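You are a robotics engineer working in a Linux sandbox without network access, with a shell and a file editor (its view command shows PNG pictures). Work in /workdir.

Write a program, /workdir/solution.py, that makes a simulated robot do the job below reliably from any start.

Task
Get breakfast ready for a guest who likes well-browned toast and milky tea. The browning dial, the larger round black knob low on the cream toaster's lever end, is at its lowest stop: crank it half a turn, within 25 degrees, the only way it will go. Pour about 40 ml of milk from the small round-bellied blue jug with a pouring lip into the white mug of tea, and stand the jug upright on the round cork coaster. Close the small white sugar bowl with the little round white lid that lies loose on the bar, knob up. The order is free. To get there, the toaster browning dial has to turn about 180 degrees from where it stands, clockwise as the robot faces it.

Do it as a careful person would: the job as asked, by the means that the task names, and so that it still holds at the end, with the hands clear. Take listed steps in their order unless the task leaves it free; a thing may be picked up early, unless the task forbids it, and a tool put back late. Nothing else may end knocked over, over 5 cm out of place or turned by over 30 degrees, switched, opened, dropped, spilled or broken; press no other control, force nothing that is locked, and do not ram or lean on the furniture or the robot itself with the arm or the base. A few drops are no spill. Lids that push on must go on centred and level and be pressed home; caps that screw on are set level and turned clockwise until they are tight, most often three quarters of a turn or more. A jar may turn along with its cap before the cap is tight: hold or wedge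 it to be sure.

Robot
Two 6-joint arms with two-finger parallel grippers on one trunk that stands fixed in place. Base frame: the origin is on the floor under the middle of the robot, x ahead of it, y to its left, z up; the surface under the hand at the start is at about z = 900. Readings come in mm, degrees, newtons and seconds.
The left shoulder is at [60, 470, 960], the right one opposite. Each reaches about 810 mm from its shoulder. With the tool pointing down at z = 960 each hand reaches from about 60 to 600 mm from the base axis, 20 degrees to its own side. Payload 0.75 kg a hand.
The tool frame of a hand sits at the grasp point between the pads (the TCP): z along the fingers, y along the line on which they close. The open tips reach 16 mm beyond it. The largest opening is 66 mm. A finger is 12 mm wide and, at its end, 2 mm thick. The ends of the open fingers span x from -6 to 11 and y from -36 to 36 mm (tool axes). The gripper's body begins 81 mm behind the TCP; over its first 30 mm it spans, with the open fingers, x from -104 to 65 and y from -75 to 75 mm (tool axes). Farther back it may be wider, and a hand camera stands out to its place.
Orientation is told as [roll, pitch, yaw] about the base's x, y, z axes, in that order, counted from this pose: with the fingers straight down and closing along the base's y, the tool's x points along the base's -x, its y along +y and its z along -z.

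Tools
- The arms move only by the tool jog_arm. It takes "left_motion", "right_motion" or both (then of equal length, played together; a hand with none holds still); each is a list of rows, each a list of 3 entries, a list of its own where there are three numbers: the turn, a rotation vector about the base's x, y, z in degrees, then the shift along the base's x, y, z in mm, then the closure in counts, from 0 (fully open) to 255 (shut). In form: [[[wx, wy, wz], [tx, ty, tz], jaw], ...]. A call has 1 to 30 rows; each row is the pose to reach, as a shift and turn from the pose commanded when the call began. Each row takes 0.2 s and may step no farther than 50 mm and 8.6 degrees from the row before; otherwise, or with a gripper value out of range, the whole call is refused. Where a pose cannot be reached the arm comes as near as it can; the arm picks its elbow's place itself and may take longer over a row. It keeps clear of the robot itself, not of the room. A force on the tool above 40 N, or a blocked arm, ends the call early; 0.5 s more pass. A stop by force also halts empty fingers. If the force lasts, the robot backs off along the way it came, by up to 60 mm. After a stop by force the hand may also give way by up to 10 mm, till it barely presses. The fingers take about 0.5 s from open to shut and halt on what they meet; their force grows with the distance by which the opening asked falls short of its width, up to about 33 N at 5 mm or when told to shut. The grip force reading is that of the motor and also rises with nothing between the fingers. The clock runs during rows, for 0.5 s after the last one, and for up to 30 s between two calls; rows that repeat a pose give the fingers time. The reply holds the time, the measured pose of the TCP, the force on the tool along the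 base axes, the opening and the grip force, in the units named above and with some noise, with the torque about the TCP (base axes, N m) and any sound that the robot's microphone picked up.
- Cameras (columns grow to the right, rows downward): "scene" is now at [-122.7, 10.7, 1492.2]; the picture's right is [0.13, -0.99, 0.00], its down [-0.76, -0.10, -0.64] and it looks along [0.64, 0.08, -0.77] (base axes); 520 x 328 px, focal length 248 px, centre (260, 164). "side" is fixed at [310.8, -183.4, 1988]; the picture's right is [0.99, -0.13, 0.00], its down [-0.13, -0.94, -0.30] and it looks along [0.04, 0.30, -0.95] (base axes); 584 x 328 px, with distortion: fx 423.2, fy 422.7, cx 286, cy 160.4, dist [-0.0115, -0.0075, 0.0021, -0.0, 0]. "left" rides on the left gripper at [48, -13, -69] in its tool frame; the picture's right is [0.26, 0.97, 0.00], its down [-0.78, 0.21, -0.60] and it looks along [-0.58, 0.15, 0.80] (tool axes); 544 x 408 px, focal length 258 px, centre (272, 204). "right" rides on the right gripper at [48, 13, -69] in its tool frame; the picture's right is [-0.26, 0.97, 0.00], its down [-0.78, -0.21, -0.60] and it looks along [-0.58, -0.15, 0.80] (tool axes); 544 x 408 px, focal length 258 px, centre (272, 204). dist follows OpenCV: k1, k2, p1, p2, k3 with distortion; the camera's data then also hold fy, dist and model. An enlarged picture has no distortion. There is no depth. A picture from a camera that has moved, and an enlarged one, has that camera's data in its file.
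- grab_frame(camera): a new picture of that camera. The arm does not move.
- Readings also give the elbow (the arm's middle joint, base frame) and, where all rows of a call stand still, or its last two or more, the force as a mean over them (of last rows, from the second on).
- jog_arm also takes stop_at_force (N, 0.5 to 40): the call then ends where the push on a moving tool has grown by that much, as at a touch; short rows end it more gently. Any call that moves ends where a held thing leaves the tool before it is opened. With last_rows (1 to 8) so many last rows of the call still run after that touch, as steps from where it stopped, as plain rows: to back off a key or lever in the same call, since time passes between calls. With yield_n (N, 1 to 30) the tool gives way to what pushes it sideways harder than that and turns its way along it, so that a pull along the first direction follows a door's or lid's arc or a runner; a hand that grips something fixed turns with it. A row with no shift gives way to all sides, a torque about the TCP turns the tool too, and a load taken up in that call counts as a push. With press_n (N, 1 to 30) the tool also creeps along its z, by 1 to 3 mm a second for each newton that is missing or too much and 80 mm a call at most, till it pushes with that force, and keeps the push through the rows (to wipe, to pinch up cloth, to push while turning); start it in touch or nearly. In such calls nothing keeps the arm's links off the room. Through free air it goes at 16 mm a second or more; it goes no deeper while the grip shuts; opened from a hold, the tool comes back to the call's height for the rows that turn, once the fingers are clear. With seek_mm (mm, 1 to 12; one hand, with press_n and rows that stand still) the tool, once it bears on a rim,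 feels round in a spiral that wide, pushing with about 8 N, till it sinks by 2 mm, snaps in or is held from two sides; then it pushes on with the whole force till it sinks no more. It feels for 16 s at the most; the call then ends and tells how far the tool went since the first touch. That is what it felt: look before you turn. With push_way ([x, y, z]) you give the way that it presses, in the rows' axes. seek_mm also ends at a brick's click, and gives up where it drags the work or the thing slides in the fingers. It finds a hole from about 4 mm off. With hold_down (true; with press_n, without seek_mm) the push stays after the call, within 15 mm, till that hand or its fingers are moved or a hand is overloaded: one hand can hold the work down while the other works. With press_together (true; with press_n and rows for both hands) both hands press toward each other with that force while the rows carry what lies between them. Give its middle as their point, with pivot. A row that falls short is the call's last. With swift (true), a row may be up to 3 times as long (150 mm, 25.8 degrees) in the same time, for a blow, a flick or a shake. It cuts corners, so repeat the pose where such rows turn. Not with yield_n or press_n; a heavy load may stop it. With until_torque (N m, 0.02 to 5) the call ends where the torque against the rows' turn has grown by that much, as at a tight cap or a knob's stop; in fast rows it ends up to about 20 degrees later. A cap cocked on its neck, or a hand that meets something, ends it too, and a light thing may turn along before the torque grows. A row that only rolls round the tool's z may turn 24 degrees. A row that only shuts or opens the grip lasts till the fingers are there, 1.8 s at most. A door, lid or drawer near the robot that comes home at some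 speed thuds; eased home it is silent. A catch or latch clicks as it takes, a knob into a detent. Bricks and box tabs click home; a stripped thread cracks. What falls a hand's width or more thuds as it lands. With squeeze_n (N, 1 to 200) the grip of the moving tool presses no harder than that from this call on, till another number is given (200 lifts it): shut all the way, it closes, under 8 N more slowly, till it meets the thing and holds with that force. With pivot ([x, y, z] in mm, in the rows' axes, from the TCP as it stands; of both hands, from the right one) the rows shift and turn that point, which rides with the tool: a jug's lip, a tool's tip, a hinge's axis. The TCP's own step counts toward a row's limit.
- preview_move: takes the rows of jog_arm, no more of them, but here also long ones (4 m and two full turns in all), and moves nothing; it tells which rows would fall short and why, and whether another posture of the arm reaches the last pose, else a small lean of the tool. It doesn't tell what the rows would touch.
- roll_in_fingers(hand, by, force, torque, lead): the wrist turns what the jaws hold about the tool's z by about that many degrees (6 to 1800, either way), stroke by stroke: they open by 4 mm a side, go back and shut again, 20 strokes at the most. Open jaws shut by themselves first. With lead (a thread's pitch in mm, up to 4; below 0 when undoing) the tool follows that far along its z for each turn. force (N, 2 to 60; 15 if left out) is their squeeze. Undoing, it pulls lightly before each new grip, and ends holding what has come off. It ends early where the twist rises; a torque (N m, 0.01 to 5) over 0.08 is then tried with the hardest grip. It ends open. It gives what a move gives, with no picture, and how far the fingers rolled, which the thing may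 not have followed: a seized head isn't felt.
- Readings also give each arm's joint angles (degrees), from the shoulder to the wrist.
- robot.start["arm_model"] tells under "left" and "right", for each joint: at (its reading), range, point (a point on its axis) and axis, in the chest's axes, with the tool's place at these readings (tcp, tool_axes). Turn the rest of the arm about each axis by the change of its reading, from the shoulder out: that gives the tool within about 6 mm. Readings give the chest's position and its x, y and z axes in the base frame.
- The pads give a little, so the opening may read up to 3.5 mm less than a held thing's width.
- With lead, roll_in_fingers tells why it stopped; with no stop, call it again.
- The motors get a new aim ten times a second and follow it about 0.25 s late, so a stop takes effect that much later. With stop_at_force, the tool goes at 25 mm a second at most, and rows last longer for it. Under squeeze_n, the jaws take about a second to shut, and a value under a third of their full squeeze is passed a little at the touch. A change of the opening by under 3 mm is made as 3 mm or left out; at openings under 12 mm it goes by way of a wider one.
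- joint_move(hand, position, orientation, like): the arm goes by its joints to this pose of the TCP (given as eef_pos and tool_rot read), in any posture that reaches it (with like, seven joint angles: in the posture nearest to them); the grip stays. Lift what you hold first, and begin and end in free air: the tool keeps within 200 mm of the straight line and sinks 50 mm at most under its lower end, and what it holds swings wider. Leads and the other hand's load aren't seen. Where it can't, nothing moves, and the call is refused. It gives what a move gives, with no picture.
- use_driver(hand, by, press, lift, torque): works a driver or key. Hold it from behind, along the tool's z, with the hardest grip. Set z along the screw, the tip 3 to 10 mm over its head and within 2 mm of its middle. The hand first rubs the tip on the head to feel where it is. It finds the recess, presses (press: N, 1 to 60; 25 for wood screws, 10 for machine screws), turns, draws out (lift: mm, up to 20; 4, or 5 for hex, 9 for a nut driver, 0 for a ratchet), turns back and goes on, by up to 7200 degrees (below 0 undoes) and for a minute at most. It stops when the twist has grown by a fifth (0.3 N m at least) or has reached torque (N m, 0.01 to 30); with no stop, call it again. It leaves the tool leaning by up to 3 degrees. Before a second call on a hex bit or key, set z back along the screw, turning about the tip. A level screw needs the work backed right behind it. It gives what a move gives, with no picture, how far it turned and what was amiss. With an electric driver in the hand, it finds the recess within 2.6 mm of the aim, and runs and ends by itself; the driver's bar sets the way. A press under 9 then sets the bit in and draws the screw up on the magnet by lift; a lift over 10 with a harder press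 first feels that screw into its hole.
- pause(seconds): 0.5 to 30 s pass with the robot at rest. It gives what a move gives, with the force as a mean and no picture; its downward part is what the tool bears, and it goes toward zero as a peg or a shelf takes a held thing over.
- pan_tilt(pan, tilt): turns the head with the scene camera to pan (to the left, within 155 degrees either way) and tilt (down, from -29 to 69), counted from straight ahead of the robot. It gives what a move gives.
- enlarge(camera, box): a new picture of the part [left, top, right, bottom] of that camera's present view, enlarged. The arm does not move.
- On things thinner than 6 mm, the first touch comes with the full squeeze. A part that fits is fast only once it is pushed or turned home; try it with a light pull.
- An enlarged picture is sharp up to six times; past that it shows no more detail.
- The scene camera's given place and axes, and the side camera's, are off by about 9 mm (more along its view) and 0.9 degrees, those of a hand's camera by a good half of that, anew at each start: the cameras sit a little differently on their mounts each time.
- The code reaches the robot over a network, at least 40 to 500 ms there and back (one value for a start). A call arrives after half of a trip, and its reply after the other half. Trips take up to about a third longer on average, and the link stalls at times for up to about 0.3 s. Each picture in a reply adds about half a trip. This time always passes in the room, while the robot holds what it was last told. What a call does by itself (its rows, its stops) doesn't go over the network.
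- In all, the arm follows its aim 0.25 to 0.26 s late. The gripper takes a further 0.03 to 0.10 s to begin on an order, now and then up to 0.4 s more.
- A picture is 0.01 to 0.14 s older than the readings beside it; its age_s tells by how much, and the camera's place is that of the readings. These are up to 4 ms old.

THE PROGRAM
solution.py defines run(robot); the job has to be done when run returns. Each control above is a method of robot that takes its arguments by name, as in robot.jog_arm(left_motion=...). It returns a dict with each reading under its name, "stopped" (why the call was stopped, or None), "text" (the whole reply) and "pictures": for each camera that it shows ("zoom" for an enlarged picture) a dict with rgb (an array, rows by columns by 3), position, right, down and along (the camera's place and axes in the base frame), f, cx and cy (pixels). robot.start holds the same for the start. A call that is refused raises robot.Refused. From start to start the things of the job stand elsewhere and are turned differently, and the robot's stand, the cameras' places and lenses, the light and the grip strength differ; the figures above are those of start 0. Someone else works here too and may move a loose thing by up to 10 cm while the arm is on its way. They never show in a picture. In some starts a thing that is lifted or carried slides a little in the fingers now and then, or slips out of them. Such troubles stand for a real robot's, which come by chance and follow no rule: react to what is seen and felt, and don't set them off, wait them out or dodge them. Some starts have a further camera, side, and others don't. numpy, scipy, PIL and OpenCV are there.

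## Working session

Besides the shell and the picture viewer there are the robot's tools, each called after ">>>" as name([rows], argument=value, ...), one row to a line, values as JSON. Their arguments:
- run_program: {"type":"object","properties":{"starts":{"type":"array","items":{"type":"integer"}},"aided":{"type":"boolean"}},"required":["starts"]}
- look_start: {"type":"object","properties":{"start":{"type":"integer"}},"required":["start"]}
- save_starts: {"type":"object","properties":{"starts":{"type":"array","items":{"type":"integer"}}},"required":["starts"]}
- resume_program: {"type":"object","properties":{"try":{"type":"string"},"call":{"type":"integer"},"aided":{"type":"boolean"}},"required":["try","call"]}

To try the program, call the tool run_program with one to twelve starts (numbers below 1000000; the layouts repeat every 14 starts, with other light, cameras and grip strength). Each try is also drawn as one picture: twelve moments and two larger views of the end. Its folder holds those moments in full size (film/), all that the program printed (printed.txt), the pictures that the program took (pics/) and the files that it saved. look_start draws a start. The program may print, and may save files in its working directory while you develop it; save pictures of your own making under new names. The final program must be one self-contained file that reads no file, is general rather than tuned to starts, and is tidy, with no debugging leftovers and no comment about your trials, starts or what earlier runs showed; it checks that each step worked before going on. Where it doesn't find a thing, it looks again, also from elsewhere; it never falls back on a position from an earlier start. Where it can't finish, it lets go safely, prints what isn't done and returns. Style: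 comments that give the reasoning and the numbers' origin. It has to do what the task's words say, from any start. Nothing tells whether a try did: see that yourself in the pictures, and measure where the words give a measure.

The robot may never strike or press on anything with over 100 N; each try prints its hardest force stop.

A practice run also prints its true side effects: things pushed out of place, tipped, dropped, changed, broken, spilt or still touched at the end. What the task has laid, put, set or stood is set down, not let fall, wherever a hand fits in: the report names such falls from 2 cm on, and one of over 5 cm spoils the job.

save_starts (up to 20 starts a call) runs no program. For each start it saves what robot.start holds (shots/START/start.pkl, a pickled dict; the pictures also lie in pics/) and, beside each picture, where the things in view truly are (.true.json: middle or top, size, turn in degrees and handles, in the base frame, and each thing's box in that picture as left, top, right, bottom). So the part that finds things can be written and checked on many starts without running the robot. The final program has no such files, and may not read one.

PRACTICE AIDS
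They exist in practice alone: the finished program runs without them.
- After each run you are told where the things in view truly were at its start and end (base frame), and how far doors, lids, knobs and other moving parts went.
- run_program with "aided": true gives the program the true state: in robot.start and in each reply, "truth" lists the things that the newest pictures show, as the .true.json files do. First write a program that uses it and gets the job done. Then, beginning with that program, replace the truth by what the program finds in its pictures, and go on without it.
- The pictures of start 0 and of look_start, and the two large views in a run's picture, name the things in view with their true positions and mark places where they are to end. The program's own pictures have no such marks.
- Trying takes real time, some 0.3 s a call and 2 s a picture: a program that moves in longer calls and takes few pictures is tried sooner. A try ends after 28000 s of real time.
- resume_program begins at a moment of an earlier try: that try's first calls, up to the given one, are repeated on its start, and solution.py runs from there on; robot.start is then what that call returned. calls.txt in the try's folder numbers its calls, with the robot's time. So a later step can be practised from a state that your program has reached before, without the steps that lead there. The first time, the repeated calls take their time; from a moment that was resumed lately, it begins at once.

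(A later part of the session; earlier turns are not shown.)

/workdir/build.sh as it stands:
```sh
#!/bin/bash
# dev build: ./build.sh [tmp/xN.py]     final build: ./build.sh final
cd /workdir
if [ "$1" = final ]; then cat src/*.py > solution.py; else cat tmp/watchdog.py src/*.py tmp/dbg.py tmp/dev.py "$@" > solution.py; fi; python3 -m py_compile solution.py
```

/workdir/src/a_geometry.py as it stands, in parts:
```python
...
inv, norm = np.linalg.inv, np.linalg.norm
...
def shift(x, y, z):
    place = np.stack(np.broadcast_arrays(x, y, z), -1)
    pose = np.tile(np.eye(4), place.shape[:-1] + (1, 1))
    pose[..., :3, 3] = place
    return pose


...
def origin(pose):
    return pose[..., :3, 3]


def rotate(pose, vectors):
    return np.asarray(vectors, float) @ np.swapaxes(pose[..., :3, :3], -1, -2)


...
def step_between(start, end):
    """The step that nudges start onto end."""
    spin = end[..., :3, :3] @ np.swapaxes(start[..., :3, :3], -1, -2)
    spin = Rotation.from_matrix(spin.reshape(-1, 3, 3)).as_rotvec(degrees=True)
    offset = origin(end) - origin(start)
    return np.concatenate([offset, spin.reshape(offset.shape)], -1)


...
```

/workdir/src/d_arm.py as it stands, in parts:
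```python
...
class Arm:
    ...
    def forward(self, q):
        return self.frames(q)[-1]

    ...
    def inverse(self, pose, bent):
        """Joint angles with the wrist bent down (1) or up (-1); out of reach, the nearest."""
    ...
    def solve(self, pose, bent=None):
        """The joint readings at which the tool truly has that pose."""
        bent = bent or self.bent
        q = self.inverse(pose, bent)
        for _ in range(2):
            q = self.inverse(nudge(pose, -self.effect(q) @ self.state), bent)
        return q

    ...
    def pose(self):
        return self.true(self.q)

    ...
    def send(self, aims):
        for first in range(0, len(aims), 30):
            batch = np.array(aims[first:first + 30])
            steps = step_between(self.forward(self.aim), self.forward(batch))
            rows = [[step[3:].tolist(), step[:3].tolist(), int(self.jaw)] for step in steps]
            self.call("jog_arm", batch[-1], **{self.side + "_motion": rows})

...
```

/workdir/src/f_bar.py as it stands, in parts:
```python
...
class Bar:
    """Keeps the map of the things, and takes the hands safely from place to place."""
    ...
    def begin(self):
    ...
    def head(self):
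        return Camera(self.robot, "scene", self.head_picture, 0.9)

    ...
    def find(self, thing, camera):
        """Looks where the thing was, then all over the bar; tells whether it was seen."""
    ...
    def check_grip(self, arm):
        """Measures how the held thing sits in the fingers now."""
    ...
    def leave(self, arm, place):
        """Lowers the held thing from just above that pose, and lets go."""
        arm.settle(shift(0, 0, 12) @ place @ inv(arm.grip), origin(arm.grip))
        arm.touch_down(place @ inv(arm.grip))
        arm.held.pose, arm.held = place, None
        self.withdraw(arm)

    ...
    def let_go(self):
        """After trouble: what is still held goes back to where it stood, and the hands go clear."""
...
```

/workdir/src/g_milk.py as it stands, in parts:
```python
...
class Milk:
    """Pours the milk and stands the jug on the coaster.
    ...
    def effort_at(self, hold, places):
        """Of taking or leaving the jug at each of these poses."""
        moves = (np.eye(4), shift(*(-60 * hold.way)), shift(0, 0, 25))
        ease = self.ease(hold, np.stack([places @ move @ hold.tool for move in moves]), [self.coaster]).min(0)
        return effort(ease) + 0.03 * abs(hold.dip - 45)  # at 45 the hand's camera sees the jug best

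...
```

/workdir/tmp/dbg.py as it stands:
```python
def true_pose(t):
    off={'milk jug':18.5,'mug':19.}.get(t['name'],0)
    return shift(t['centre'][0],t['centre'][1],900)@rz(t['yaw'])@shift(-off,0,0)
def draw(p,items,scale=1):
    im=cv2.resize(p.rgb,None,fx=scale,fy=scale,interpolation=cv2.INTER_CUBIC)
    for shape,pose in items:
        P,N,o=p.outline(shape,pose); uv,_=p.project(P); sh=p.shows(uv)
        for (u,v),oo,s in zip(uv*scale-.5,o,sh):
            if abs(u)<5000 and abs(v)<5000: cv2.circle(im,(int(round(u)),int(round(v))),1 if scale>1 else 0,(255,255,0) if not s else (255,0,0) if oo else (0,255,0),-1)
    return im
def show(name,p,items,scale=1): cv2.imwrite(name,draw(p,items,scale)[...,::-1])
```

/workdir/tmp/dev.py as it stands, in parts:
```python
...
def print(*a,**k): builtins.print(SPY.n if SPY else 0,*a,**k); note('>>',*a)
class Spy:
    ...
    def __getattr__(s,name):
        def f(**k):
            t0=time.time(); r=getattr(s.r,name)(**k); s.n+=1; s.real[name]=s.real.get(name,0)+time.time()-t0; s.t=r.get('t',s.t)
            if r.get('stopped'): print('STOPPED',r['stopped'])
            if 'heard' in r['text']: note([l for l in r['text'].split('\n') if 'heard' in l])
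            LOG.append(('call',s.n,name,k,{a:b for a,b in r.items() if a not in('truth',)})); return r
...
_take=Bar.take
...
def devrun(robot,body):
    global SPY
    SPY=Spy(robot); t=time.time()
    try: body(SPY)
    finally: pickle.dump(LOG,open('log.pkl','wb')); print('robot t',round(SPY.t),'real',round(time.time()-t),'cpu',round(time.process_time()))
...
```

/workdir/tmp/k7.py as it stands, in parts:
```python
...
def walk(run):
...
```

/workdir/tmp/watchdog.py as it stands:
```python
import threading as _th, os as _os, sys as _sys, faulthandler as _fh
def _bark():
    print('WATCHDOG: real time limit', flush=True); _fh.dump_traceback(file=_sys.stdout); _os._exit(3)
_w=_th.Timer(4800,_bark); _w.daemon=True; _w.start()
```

```bash
cd /workdir/tmp && cat > k10.py <<'E'
from k7 import *
for s in (15,17,21,22):
    print('start',s); prev=[]
    for d in walk(f'013_start{s}'):
        st=d['r']['stopped'] or ''; h=d['h']
        line=f"   {d['n']} t{d['r']['t']} {h} pos {d['r'][h+'_eef_pos']} w {d['w']} g {d['r'][h+'_gripper_force']}"
        if 'left the tool' in st:
            print('\n'.join(prev[-2:])); k=int(st.split('row ')[1].split()[0]); a=d['arm']
            A=origin(a.forward(np.vstack([d['aim0'],d['aims'][:k]])))
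            print(line,'DROP row',k,[l for l in d['r']['text'].split('\n') if 'heard' in l],'aim steps',[tuple(x) for x in np.diff(A,axis=0).round().astype(int).tolist()][-7:])
        prev.append(line)
E
python3 k10.py; cd ..; for s in 15 21 22; do echo == $s; grep "grip vs\|>> take\|>> Trouble\|set_jaw 255 [56]" runs/013_start$s/detail.txt | cut -c1-110; done
```

```text
start 15
   275 t321.4 right pos [453.9, -34.2, 995.6] w 59.9 g 33.4
   277 t323.4 right pos [451.1, -33.2, 1014.9] w 59.9 g 33.6
   279 t325.2 right pos [449.6, -33.6, 1034.8] w 0.0 g 24.1 DROP row 2 [] aim steps [(-2, 0, 5), (0, -1, 10)]
   663 t794.8 right pos [461.1, -37.6, 992.0] w 59.1 g 32.9
   665 t796.8 right pos [459.4, -39.1, 1009.8] w 59.1 g 33.2
   667 t799.2 right pos [458.4, -40.1, 1078.6] w 0.0 g 25.5 DROP row 7 [] aim steps [(-2, 0, 5), (0, -1, 10), (-1, -1, 15), (0, -1, 13), (1, 2, 2), (1, 2, 2), (0, -1, 15)]
start 17
   365 t490.3 left pos [361.4, -47.1, 996.4] w 58.0 g 29.2
   367 t492.4 left pos [361.3, -45.5, 1014.2] w 58.0 g 29.0
   369 t496.9 left pos [389.4, 36.2, 1056.4] w 0.0 g 22.4 DROP row 15 [] aim steps [(3, 7, -1), (2, 8, -1), (2, 8, -1), (2, 9, -1), (1, 9, -1), (1, 10, -1), (1, 10, -1)]
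   421 t543.4 right pos [547.5, -283.7, 937.3] w 65.9 g 0.1
   423 t545.4 right pos [548.8, -283.5, 937.9] w 18.5 g 29.3
   425 t548.0 right pos [549.1, -284.2, 960.6] w 0.0 g 20.2 DROP row 5 [] aim steps [(0, 0, 11), (0, 0, 18), (0, 0, 7), (0, 0, 4), (0, 0, 2)]
start 21
   90 t139.6 left pos [358.1, 71.3, 993.6] w 59.4 g 22.8
   92 t141.9 left pos [357.1, 72.8, 1009.1] w 59.4 g 22.8
   94 t145.0 left pos [357.1, 73.1, 1071.8] w 0.0 g 17.4 DROP row 5 [] aim steps [(0, 1, 4), (0, 1, 10), (-1, 1, 15), (-1, 1, 15), (0, 1, 15)]
   291 t439.5 left pos [353.0, 64.3, 992.2] w 59.1 g 22.7
   293 t442.0 left pos [352.0, 66.5, 1008.8] w 58.1 g 20.9
   295 t445.4 left pos [351.8, 67.8, 1082.6] w 0.0 g 18.1 DROP row 6 [] aim steps [(0, 2, 4), (0, 0, 10), (-1, 1, 15), (-1, 1, 15), (-1, 1, 15), (-1, 1, 15)]
   425 t621.0 left pos [346.5, 45.9, 992.3] w 59.4 g 23.1
   427 t623.4 left pos [346.1, 48.0, 1006.6] w 59.1 g 23.2
   429 t627.0 left pos [346.0, 50.3, 1114.6] w 0.0 g 16.1 DROP row 8 [] aim steps [(0, 1, 10), (-1, 1, 15), (-1, 1, 15), (-1, 1, 15), (-1, 1, 15), (-1, 1, 15), (-1, 1, 15)]
   551 t797.8 left pos [337.8, 27.4, 991.0] w 58.6 g 23.3
   553 t800.4 left pos [337.7, 29.8, 1006.7] w 58.6 g 22.8
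   555 t803.8 left pos [336.0, 30.8, 1096.1] w 0.0 g 17.5 DROP row 7 [] aim steps [(0, 2, 4), (0, 1, 10), (-1, 1, 15), (-1, 1, 15), (0, 1, 15), (0, 1, 15), (0, 1, 15)]
   585 t840.3 left pos [331.3, 4.4, 991.4] w 59.4 g 23.1
   587 t842.7 left pos [330.1, 5.3, 1006.7] w 59.4 g 22.5
   589 t845.8 left pos [328.3, 6.0, 1077.4] w 0.0 g 16.1 DROP row 6 [] aim steps [(-2, 1, 3), (-1, 0, 10), (-1, 1, 15), (-1, 1, 15), (-1, 1, 15), (-1, 1, 15)]
   623 t886.2 left pos [325.0, -7.6, 991.1] w 59.1 g 22.9
   625 t888.6 left pos [323.7, -5.6, 1005.9] w 59.1 g 23.0
   627 t892.2 left pos [321.5, -6.8, 1104.2] w 0.0 g 18.1 DROP row 8 [] aim steps [(0, 1, 10), (-1, 1, 15), (-1, 1, 15), (-1, 1, 15), (-1, 1, 15), (-1, 1, 15), (0, 1, 14)]
start 22
   356 t508.1 right pos [382.9, -49.5, 985.1] w 58.7 g 32.7
   358 t510.0 right pos [380.7, -49.3, 1000.9] w 58.7 g 32.8
   360 t513.0 right pos [377.5, -48.0, 1095.7] w 0.0 g 25.8 DROP row 7 [] aim steps [(-1, 0, 4), (0, 0, 10), (-1, -1, 15), (-1, -1, 15), (-1, -1, 15), (-1, -1, 15), (-1, -1, 15)]
== 15
131 >> take jug left [455.8 150.6] dip 45 aside -25
148 set_jaw 255 58.8
151 grip vs plan [0.9 0.2 0.7 0.3 0.  0.4]
177 >> take jug right [444.6 -40.3] dip 45 aside 47
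187 set_jaw 255 59.1
190 grip vs plan [-1.3 -0.4 -1.6  0.6 -0.7  0.3]
195 >> Trouble with the milk: the right arm was stopped: stopped in row 5 (right hand): the force on the tool 
219 >> take jug right [444.6 -39.2] dip 45 aside 47
236 set_jaw 255 59.1
239 grip vs plan [-0.6 -0.6 -1.7  0.6 -0.4 -0. ]
244 >> Trouble with the milk: the right arm was stopped: stopped in row 11 (right hand): the force on the tool
264 >> take jug right [444.7 -39. ] dip 45 aside 47
275 set_jaw 255 59.9
278 grip vs plan [ 1.1 -0.9  1.4 -0.4  0.3 -1.1]
279 >> Trouble with the milk: the right arm was stopped: stopped in row 2 (right hand): the held thing left th
294 >> take jug right [447.  -42.9] dip 45 aside 47
307 set_jaw 255 59.1
310 grip vs plan [-1.4 -1.3 -2.1  1.3 -1.  -0. ]
315 >> Trouble with the milk: the right arm was stopped: stopped in row 22 (right hand): the force on the tool
339 >> take jug right [449.8 -43.3] dip 45 aside 47
352 set_jaw 255 59.9
355 grip vs plan [ 0.   0.3  1.5 -1.4  0.8 -1.1]
411 >> Trouble with the milk: the right arm was stopped: stopped in row 14 (right hand): the force on the tool
432 >> take lid right [ 556. -332.] dip 70 aside -170
451 grip vs plan [ 0.3  0.1 -0.7 -0.3  0.3  0.1]
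481 >> take jug right [449.7 -44.1] dip 45 aside 47
491 set_jaw 255 59.1
494 grip vs plan [ 0.6 -0.1 -2.4  0.4 -0.2  0.2]
525 >> Trouble with the milk: a move of the right arm was refused: row 11 steps farther than a row can; nothin
562 >> take jug right [448.9 -43.4] dip 45 aside 47
581 set_jaw 255 58.5
584 grip vs plan [-0.5 -1.2 -3.   0.8 -1.  -0.4]
620 >> Trouble with the milk: the right arm was stopped: stopped in row 4 (right hand): the force on the tool 
651 >> take jug right [449.6 -42.2] dip 45 aside 47
663 set_jaw 255 59.1
666 grip vs plan [-0.2 -0.8 -1.6  0.3 -0.1 -0.6]
667 >> Trouble with the milk: the right arm was stopped: stopped in row 7 (right hand): the held thing left th
682 >> take jug right [463.3 -49.3] dip 45 aside 47
692 set_jaw 255 59.4
695 grip vs plan [ 0.7 -0.1 -1.5 -0.   0.3 -0.2]
781 >> take jug left [440.1 -40.9] dip 45 aside 0
796 set_jaw 255 58.0
799 grip vs plan [ 0.3  1.  -3.  -0.4  0.1  0.9]
== 21
81 >> take jug left [341.4  63.2] dip 45 aside 47
90 set_jaw 255 59.4
93 grip vs plan [ 1.   0.6 -0.7  0.6  0.4  1. ]
94 >> Trouble with the milk: the left arm was stopped: stopped in row 5 (left hand): the held thing left the t
109 >> take jug left [335.1  53.2] dip 45 aside 47
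124 set_jaw 255 59.4
127 grip vs plan [-0.5  0.4  0.7  0.6 -0.7  0.9]
148 >> Trouble with the milk: the left arm was stopped: stopped in row 6 (left hand): the force on the tool pa
178 >> take jug left [546.2 120. ] dip 45 aside 47
181 >> Trouble with the milk: the jug is not where it was.
203 >> take jug left [335.4  53.6] dip 45 aside 47
212 set_jaw 255 59.7
215 grip vs plan [0.3 0.6 0.6 0.4 0.1 0.9]
254 >> Trouble with the milk: the left arm was stopped: stopped in row 9 (left hand): the force on the tool pa
279 >> take jug left [337.1  55.9] dip 45 aside 47
291 set_jaw 255 59.1
294 grip vs plan [-0.8 -0.5 -0.2 -0.3 -2.1 -0.8]
295 >> Trouble with the milk: the left arm was stopped: stopped in row 6 (left hand): the held thing left the 
309 >> take jug left [328.1  44.1] dip 45 aside 47
322 set_jaw 255 59.1
325 grip vs plan [-0.5 -0.7 -0.5 -0.5 -2.  -1.1]
341 >> Trouble with the milk: the left arm was stopped: stopped in row 8 (left hand): the force on the tool pa
364 >> take lid right [ 430.5 -277.9] dip 70 aside -150
377 grip vs plan [-0.5  0.3 -1.4  0.   0.6 -0.3]
409 >> take jug left [329.8  36.5] dip 45 aside 47
425 set_jaw 255 59.4
428 grip vs plan [-0.2  0.8  0.4 -0.8 -0.8  0.1]
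429 >> Trouble with the milk: the left arm was stopped: stopped in row 8 (left hand): the held thing left the 
443 >> take jug left [319.2  19.8] dip 45 aside 47
457 set_jaw 255 59.1
460 grip vs plan [ 0.   1.8 -0.3 -0.3 -0.6  1.4]
511 >> Trouble with the milk: the left arm was stopped: stopped in row 18 (left hand): the force on the tool p
540 >> take jug left [319.7  19. ] dip 45 aside 47
551 set_jaw 255 58.6
554 grip vs plan [ 1.1  0.  -1.4 -0.1 -0.3 -0.2]
555 >> Trouble with the milk: the left arm was stopped: stopped in row 7 (left hand): the held thing left the 
575 >> take jug left [313.2  -6.5] dip 45 aside 47
585 set_jaw 255 59.4
588 grip vs plan [-0.7  1.1  1.1 -0.2 -0.8  0.6]
589 >> Trouble with the milk: the left arm was stopped: stopped in row 6 (left hand): the held thing left the 
611 >> take jug left [305.3 -18.3] dip 45 aside 47
623 set_jaw 255 59.1
626 grip vs plan [-0.2  0.5  0.5  0.4 -0.9  0.7]
627 >> Trouble with the milk: the left arm was stopped: stopped in row 8 (left hand): the held thing left the 
== 22
86 >> take jug right [360.6 -32. ] dip 45 aside 47
97 set_jaw 255 59.1
100 grip vs plan [ 1.  -0.2 -1.  -0.1  0.2 -0.2]
145 >> Trouble with the milk: the right arm was stopped: stopped in row 6 (right hand): the force on the tool 
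191 >> take jug right [363.3 -30.3] dip 45 aside -47
201 set_jaw 255 59.4
204 grip vs plan [ 0.7 -0.3  0.2 -0.6  0.2 -0.7]
215 >> Trouble with the milk: the right arm was stopped: stopped in row 9 (right hand): the force on the tool 
238 >> take jug right [364.2 -30.6] dip 45 aside -47
247 set_jaw 255 58.7
250 grip vs plan [ 0.3  0.5 -0.8 -0.3  0.   0.3]
266 >> Trouble with the milk: the right arm was stopped: stopped in row 5 (right hand): the force on the tool 
287 >> take jug right [363.6 -31. ] dip 45 aside -47
297 set_jaw 255 58.7
300 grip vs plan [ 0.6 -0.  -1.7 -0.1  0.2 -0. ]
327 >> Trouble with the milk: the right arm was stopped: stopped in row 11 (right hand): the force on the tool
346 >> take jug right [365.2 -30.5] dip 45 aside -47
356 set_jaw 255 58.7
359 grip vs plan [-0.7 -0.3 -1.   0.1 -0.3 -0. ]
360 >> Trouble with the milk: the right arm was stopped: stopped in row 7 (right hand): the held thing left th
374 >> take jug right [372.5 -12.8] dip 45 aside -47
385 set_jaw 255 58.7
388 grip vs plan [-0.7  0.2  0.1 -0.4 -0.6  0. ]
472 >> Trouble with the milk: the right arm was stopped: stopped in row 13 (right hand): the force on the tool
496 >> take lid right [ 387.3 -344.8] dip 60 aside -160
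510 grip vs plan [ 0.3  0.1 -0.6 -0.7  0.6 -0.3]
538 >> take jug left [374.1 -11.6] dip 45 aside -140
551 set_jaw 255 58.4
554 grip vs plan [ 1.3 -1.  -1.2  0.4  0.2 -0.6]
```

```bash
cd /workdir/tmp && cat > k11.py <<'E'
import re,glob,numpy as np
for s in ['011_start0','011_start9','011_start11']+['013_start%d'%s for s in (15,16,17,18,19,20,21,22,24,26,27)]:
    n=0; out=[]; takes=0
    for l in open(f'../runs/{s}/detail.txt'):
        takes+='grip vs plan' in l
        if 'check_grip' in l:
            v=np.array(l.split('[')[1].strip(']\n').split(),float); n+=1
            if np.linalg.norm(v[:3])>2.2 or np.linalg.norm(v[3:])>1.8: out.append(f"{l.split()[0]} {l.split()[2]} {l.split()[5]} {v.tolist()}")
    print(s,'lifts',takes,'checks',n); print('\n'.join('      '+o for o in out[:7]))
E
python3 k11.py
```

```text
011_start0 lifts 2 checks 17

011_start9 lifts 3 checks 19

011_start11 lifts 4 checks 26

013_start15 lifts 12 checks 55
      358 JUG q0.91 [1.5, 1.0, -0.2, 1.7, -1.5, 1.4]
      515 JUG q0.92 [3.4, 1.6, -2.2, -0.0, -2.5, -2.0]
      534 JUG q0.86 [2.4, -2.1, 0.2, -1.3, -2.2, 1.1]
      707 JUG q0.95 [3.4, 0.5, -1.6, -0.2, -2.2, -1.2]
      717 JUG q0.95 [4.2, 2.3, -2.9, -0.8, -2.2, -3.1]
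      753 JUG q0.85 [2.8, 3.4, 0.9, 3.0, -2.2, 1.0]
013_start16 lifts 3 checks 21
      106 JUG q0.92 [2.4, 3.4, -1.5, 2.4, -1.0, 1.3]
013_start17 lifts 8 checks 36
      235 JUG q0.94 [0.2, 1.4, -0.2, 0.4, 0.4, -1.8]
      270 JUG q0.74 [0.6, -3.3, -0.3, -2.2, -0.9, 0.6]
      318 JUG q0.36 [5.3, 2.2, -0.1, 1.1, -2.4, -1.6]
      318 JUG q0.92 [12.6, 1.7, -6.3, -0.1, -9.5, -2.9]
      328 JUG q0.92 [2.8, 5.9, 1.5, 4.2, -2.1, 0.1]
      497 JUG q0.92 [-5.2, -3.3, -0.4, -2.7, 3.3, -1.3]
013_start18 lifts 8 checks 42
      101 JUG q0.85 [2.7, -0.3, -0.4, -0.4, -1.8, -1.0]
      172 JUG q0.89 [6.7, 0.3, -1.2, -0.3, -3.9, -2.6]
      199 JUG q0.84 [3.3, -0.0, -0.4, -0.3, -1.8, -1.4]
      243 JUG q0.90 [4.7, 0.1, -0.5, -0.2, -2.8, -1.9]
      253 JUG q0.85 [4.8, 0.8, -3.8, -0.8, -4.7, -2.1]
      305 JUG q0.93 [1.5, 1.2, 0.2, 1.9, -2.3, 2.8]
      331 JUG q0.70 [3.4, 0.4, -1.2, 0.2, -5.0, -2.0]
013_start19 lifts 3 checks 25

013_start20 lifts 4 checks 31
      123 JUG q0.84 [2.9, -1.2, -1.0, -0.5, -1.9, 1.1]
013_start21 lifts 11 checks 42
      149 JUG q0.87 [9.9, 0.3, 0.2, 0.1, -6.5, 0.7]
      182 JUG q0.86 [-0.7, -0.3, -0.2, -1.1, -0.8, 2.3]
      228 JUG q0.87 [5.0, -5.3, -2.4, -4.4, -4.1, -1.2]
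      236 JUG q0.91 [3.2, -2.6, -1.0, -1.9, -1.7, -1.6]
      294 JUG q0.87 [-1.9, -2.1, 0.1, -2.4, 1.1, 1.8]
      325 JUG q0.86 [-0.3, -1.3, 0.4, -2.3, -0.1, 1.8]
      328 JUG q0.64 [-3.3, 1.4, 2.8, 0.9, 2.5, -0.9]
013_start22 lifts 8 checks 44
      103 JUG q0.90 [2.5, 1.6, 0.3, 1.7, -1.5, 1.3]
      131 JUG q0.69 [3.7, 0.8, -2.3, 0.1, -2.8, -2.0]
      206 JUG q0.89 [1.5, 1.3, 1.1, 1.4, -3.5, -2.7]
      252 JUG q0.68 [-2.6, 0.3, 1.2, -0.0, 0.2, -0.5]
      357 JUG q0.96 [-0.9, 2.1, 0.4, 0.1, 0.4, 0.4]
      557 JUG q0.81 [-2.3, 0.3, 0.9, 1.3, 0.8, -1.4]
013_start24 lifts 2 checks 18

013_start26 lifts 4 checks 24
      221 JUG q0.98 [1.7, 2.5, 0.9, 2.6, -2.6, -2.5]
013_start27 lifts 4 checks 27
      96 JUG q0.95 [-0.2, -0.3, 0.3, -0.4, 0.1, 2.6]
```

```bash
cd /workdir && cat > tmp/x20.py <<'E'
def body(robot):
    bar=Bar(robot); milk=Milk(bar); bar.begin(); jug=bar.jug
    for trial,aside in enumerate((47,25,47,0,47,25)):
        if not jug.seen: print('jug lost'); break
        H=[h for h in milk.holds if h.dip==45 and abs(h.aside)==aside]
        e=[milk.effort_at(h,jug.pose[None])[0] for h in H]
        if min(e)>30: print('no hold',aside); continue
        hold=H[np.argmin(e)]; arm=hold.arm; phase='take'; out=[]
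        try:
            _take(bar,arm,jug,lambda: jug.pose@hold.tool, rotate(jug.pose,hold.way),(52,63))
            out.append(arm.width)
            for phase,d in (('z',(0,0,14)),('x',(14,0,0)),('y',(0,14,0))):
                g=arm.grip; up=arm.solve(shift(*d)@arm.pose)-arm.q+arm.aim; a0=arm.aim
                up=arm.inverse(shift(*(2*np.array(d)))@arm.forward(a0),1) if phase=='z' else up
                arm.send([up,up,a0,a0]*5); bar.check_grip(arm)
                s=step_between(inv(g),inv(arm.grip)); out.append(f'{phase}: {norm(s[:3]):.1f}mm {norm(s[3:]):.1f}deg w{arm.width}')
            phase='down'; place=bar.taken_from; bar.leave(arm,place)
            print(trial,arm.side,hold.aside,*out)
        except Trouble as t:
            print(trial,arm.side,hold.aside,*out,'| in',phase,str(t)[:70]); bar.let_go()
        bar.find(jug,bar.head())
def run(robot): devrun(robot,body)
E
sed -i "s/if r.get('stopped'): print('STOPPED',r\['stopped'\])/if r.get('stopped'): note('STOPPED',r['stopped'])/" tmp/dev.py
sed -i "s/^def print(\*a,\*\*k): .*/def print(*a,**k): builtins.print(SPY.n if SPY else 0,*[x.replace('; the commanded pose is now the measured one','').replace(' (the readings are from after the stop)','') if isinstance(x,str) else x for x in a],**k); note('>>',*a)/" tmp/dev.py
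./build.sh tmp/x20.py
```

```text
(no output)
```

>>> run_program(starts=[21,5], aided=true)

```text
start 21: the program ran to its end; ended at 360 s after 238 calls; force stops 0; side effects: none; picture: runs/014_start21/film.png
truly, at the start (base frame, mm): sugar bowl lid middle [446.0, -266.0, 918.0], turned -91.0 degrees; sugar bowl middle [373.0, -68.0, 932.0], turned 99.0 degrees; toaster browning dial middle [532.0, 350.0, 938.0], turned to 0.0 degrees (shut 0.0, open 250.0); milk jug middle [371.0, 85.0, 950.0], turned 40.0 degrees; mug middle [628.0, 154.0, 947.0], turned 50.0 degrees; coaster middle [438.0, 232.0, 903.0], turned 157.0 degrees; slice of bread middle [389.0, -430.0, 913.0]; side plate middle [390.0, -430.0, 910.0], turned -90.0 degrees; tealight middle [560.0, -510.0, 908.0], turned -90.0 degrees; toaster cancel button middle [535.0, 410.0, 938.0], slid to -0.0 (shut 0.0, open 2.0); toaster lever middle [641.0, 380.0, 1026.0], slid to -0.0 (shut 0.0, open 76.0); kitchen scale tare button middle [464.0, -805.0, 919.0], slid to -0.0 (shut 0.0, open 2.0); kitchen scale middle [550.0, -750.0, 909.0], turned -90.0 degrees
truly, at the end (base frame, mm): sugar bowl lid middle [446.0, -266.0, 918.0], turned -91.0 degrees; sugar bowl middle [373.0, -68.0, 932.0], turned 99.0 degrees; toaster browning dial middle [532.0, 350.0, 938.0], turned to 0.0 degrees (shut 0.0, open 250.0); milk jug middle [363.0, 82.0, 950.0], turned 40.0 degrees; mug middle [628.0, 154.0, 947.0], turned 50.0 degrees; coaster middle [438.0, 232.0, 903.0], turned 157.0 degrees; slice of bread middle [389.0, -430.0, 913.0]; side plate middle [390.0, -430.0, 910.0], turned -90.0 degrees; tealight middle [560.0, -510.0, 908.0], turned -90.0 degrees; toaster lever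 middle [641.0, 380.0, 1026.0], slid to -0.0 (shut 0.0, open 76.0); kitchen scale tare button middle [464.0, -805.0, 919.0], slid to -0.0 (shut 0.0, open 2.0)
truly, parts that move: toaster browning dial turns from 0 (shut) to 250 (open) degrees: 0 at the start, 0 to 0 on the way, 0 at the end; toaster cancel button slides from 0 (shut) to 2 (open) mm: -0 at the start, -0 to -0 on the way, -0 at the end; toaster lever slides from 0 (shut) to 76 (open) mm: -0 at the start, -0 to -0 on the way, -0 at the end; kitchen scale tare button slides from 0 (shut) to 2 (open) mm: -0 at the start, -0 to -0 on the way, -0 at the end; top bar drawer slides from 0 (shut) to 390 (open) mm: 0 at the start, 0 to 0 on the way, 0 at the end; dial turns from 0 (shut) to 355 (open) degrees: 0 at the start, 0 to 0 on the way, 0 at the end; kettle switch turns from 0 (shut) to 14 (open) degrees: 0 at the start, 0 to 0 on the way, 0 at the end
46 0 left 47 59.7 z: 0.1mm 0.2deg w59.7 x: 0.4mm 0.4deg w59.7 y: 0.1mm 0.1deg w59.7
87 1 left 25 58.3 z: 0.1mm 0.2deg w58.3 x: 0.1mm 0.1deg w58.3 y: 0.1mm 0.1deg w58.3
121 2 left 47 59.1 z: 0.1mm 0.2deg w59.1 x: 0.1mm 0.1deg w59.1 y: 0.1mm 0.2deg w59.1
158 3 left 0 59.4 z: 0.1mm 0.1deg w59.4 x: 0.0mm 0.2deg w59.4 y: 0.0mm 0.1deg w59.4
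198 4 left 47 59.7 z: 0.1mm 0.3deg w59.7 x: 0.0mm 0.2deg w59.7 y: 0.1mm 0.1deg w59.7
236 5 left 25 59.7 z: 0.2mm 0.1deg w59.7 x: 0.0mm 0.1deg w59.7 y: 0.2mm 0.1deg w59.7
238 robot t 359 real 483 cpu 29

start 5: the program ran to its end; ended at 282 s after 206 calls; force stops 0; side effects: milk jug tipped; spilled 49 ml or g; something was spilt; picture: runs/014_start5/film.png
truly, at the start (base frame, mm): sugar bowl lid middle [470.0, -245.0, 918.0], turned -132.0 degrees; sugar bowl middle [483.0, -42.0, 932.0], turned -87.0 degrees; toaster browning dial middle [532.0, 350.0, 938.0], turned to 0.0 degrees (shut 0.0, open 250.0); milk jug middle [414.0, 157.0, 950.0], turned -90.0 degrees; mug middle [554.0, 123.0, 947.0], turned 148.0 degrees; coaster middle [297.0, 430.0, 903.0], turned -116.0 degrees; slice of bread middle [389.0, -430.0, 913.0]; side plate middle [390.0, -430.0, 910.0], turned -90.0 degrees; tealight middle [560.0, -510.0, 908.0], turned -90.0 degrees; toaster cancel button middle [535.0, 410.0, 938.0], slid to -0.0 (shut 0.0, open 2.0); toaster lever middle [641.0, 380.0, 1026.0], slid to -0.0 (shut 0.0, open 76.0); kitchen scale middle [550.0, -750.0, 909.0], turned -90.0 degrees
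truly, at the end (base frame, mm): sugar bowl lid middle [470.0, -245.0, 918.0], turned -132.0 degrees; sugar bowl middle [483.0, -42.0, 932.0], turned -87.0 degrees; toaster browning dial middle [532.0, 350.0, 938.0], turned to 0.0 degrees (shut 0.0, open 250.0); milk jug middle [445.0, 156.0, 930.0], turned -113.0 degrees; mug middle [554.0, 123.0, 947.0], turned 148.0 degrees; coaster middle [297.0, 430.0, 903.0], turned -116.0 degrees; slice of bread middle [389.0, -430.0, 913.0]; side plate middle [390.0, -430.0, 910.0], turned -90.0 degrees; tealight middle [560.0, -510.0, 908.0], turned -90.0 degrees; toaster lever middle [641.0, 380.0, 1026.0], slid to -0.0 (shut 0.0, open 76.0); kitchen scale tare button middle [464.0, -805.0, 919.0], slid to -0.0 (shut 0.0, open 2.0)
truly, parts that move: toaster browning dial turns from 0 (shut) to 250 (open) degrees: 0 at the start, 0 to 0 on the way, 0 at the end; toaster cancel button slides from 0 (shut) to 2 (open) mm: -0 at the start, -0 to -0 on the way, -0 at the end; toaster lever slides from 0 (shut) to 76 (open) mm: -0 at the start, -0 to -0 on the way, -0 at the end; kitchen scale tare button slides from 0 (shut) to 2 (open) mm: -0 at the start, -0 to -0 on the way, -0 at the end; top bar drawer slides from 0 (shut) to 390 (open) mm: 0 at the start, 0 to 0 on the way, 0 at the end; dial turns from 0 (shut) to 355 (open) degrees: 0 at the start, 0 to 0 on the way, 0 at the end
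49 0 left -47 59.8 z: 0.1mm 0.1deg w59.8 x: 0.0mm 0.1deg w59.8 y: 0.0mm 0.1deg w59.8
81 1 left -25 58.5 z: 0.2mm 0.1deg w58.5 x: 0.6mm 2.2deg w57.1 y: 3.0mm 3.7deg w57.1
99 2 left -47 59.2 | in z the left arm was stopped: stopped in row 4 (left hand): the held thing
131 3 right 0 | in take the fingers closed to 13.9 mm, which doesn't fit the jug
168 4 left -47 59.2 z: 4.6mm 2.7deg w60.9 x: 0.5mm 0.4deg w60.9 y: 0.2mm 0.3deg w60.9
192 5 left -25 60.5 z: 0.3mm 0.1deg w61.2 x: 1.8mm 1.7deg w60.9 y: 0.1mm 0.5deg w60.9 | in down the left arm was stopped: stopped in row 1 (left hand): the held thing
206 robot t 278 real 514 cpu 31
```

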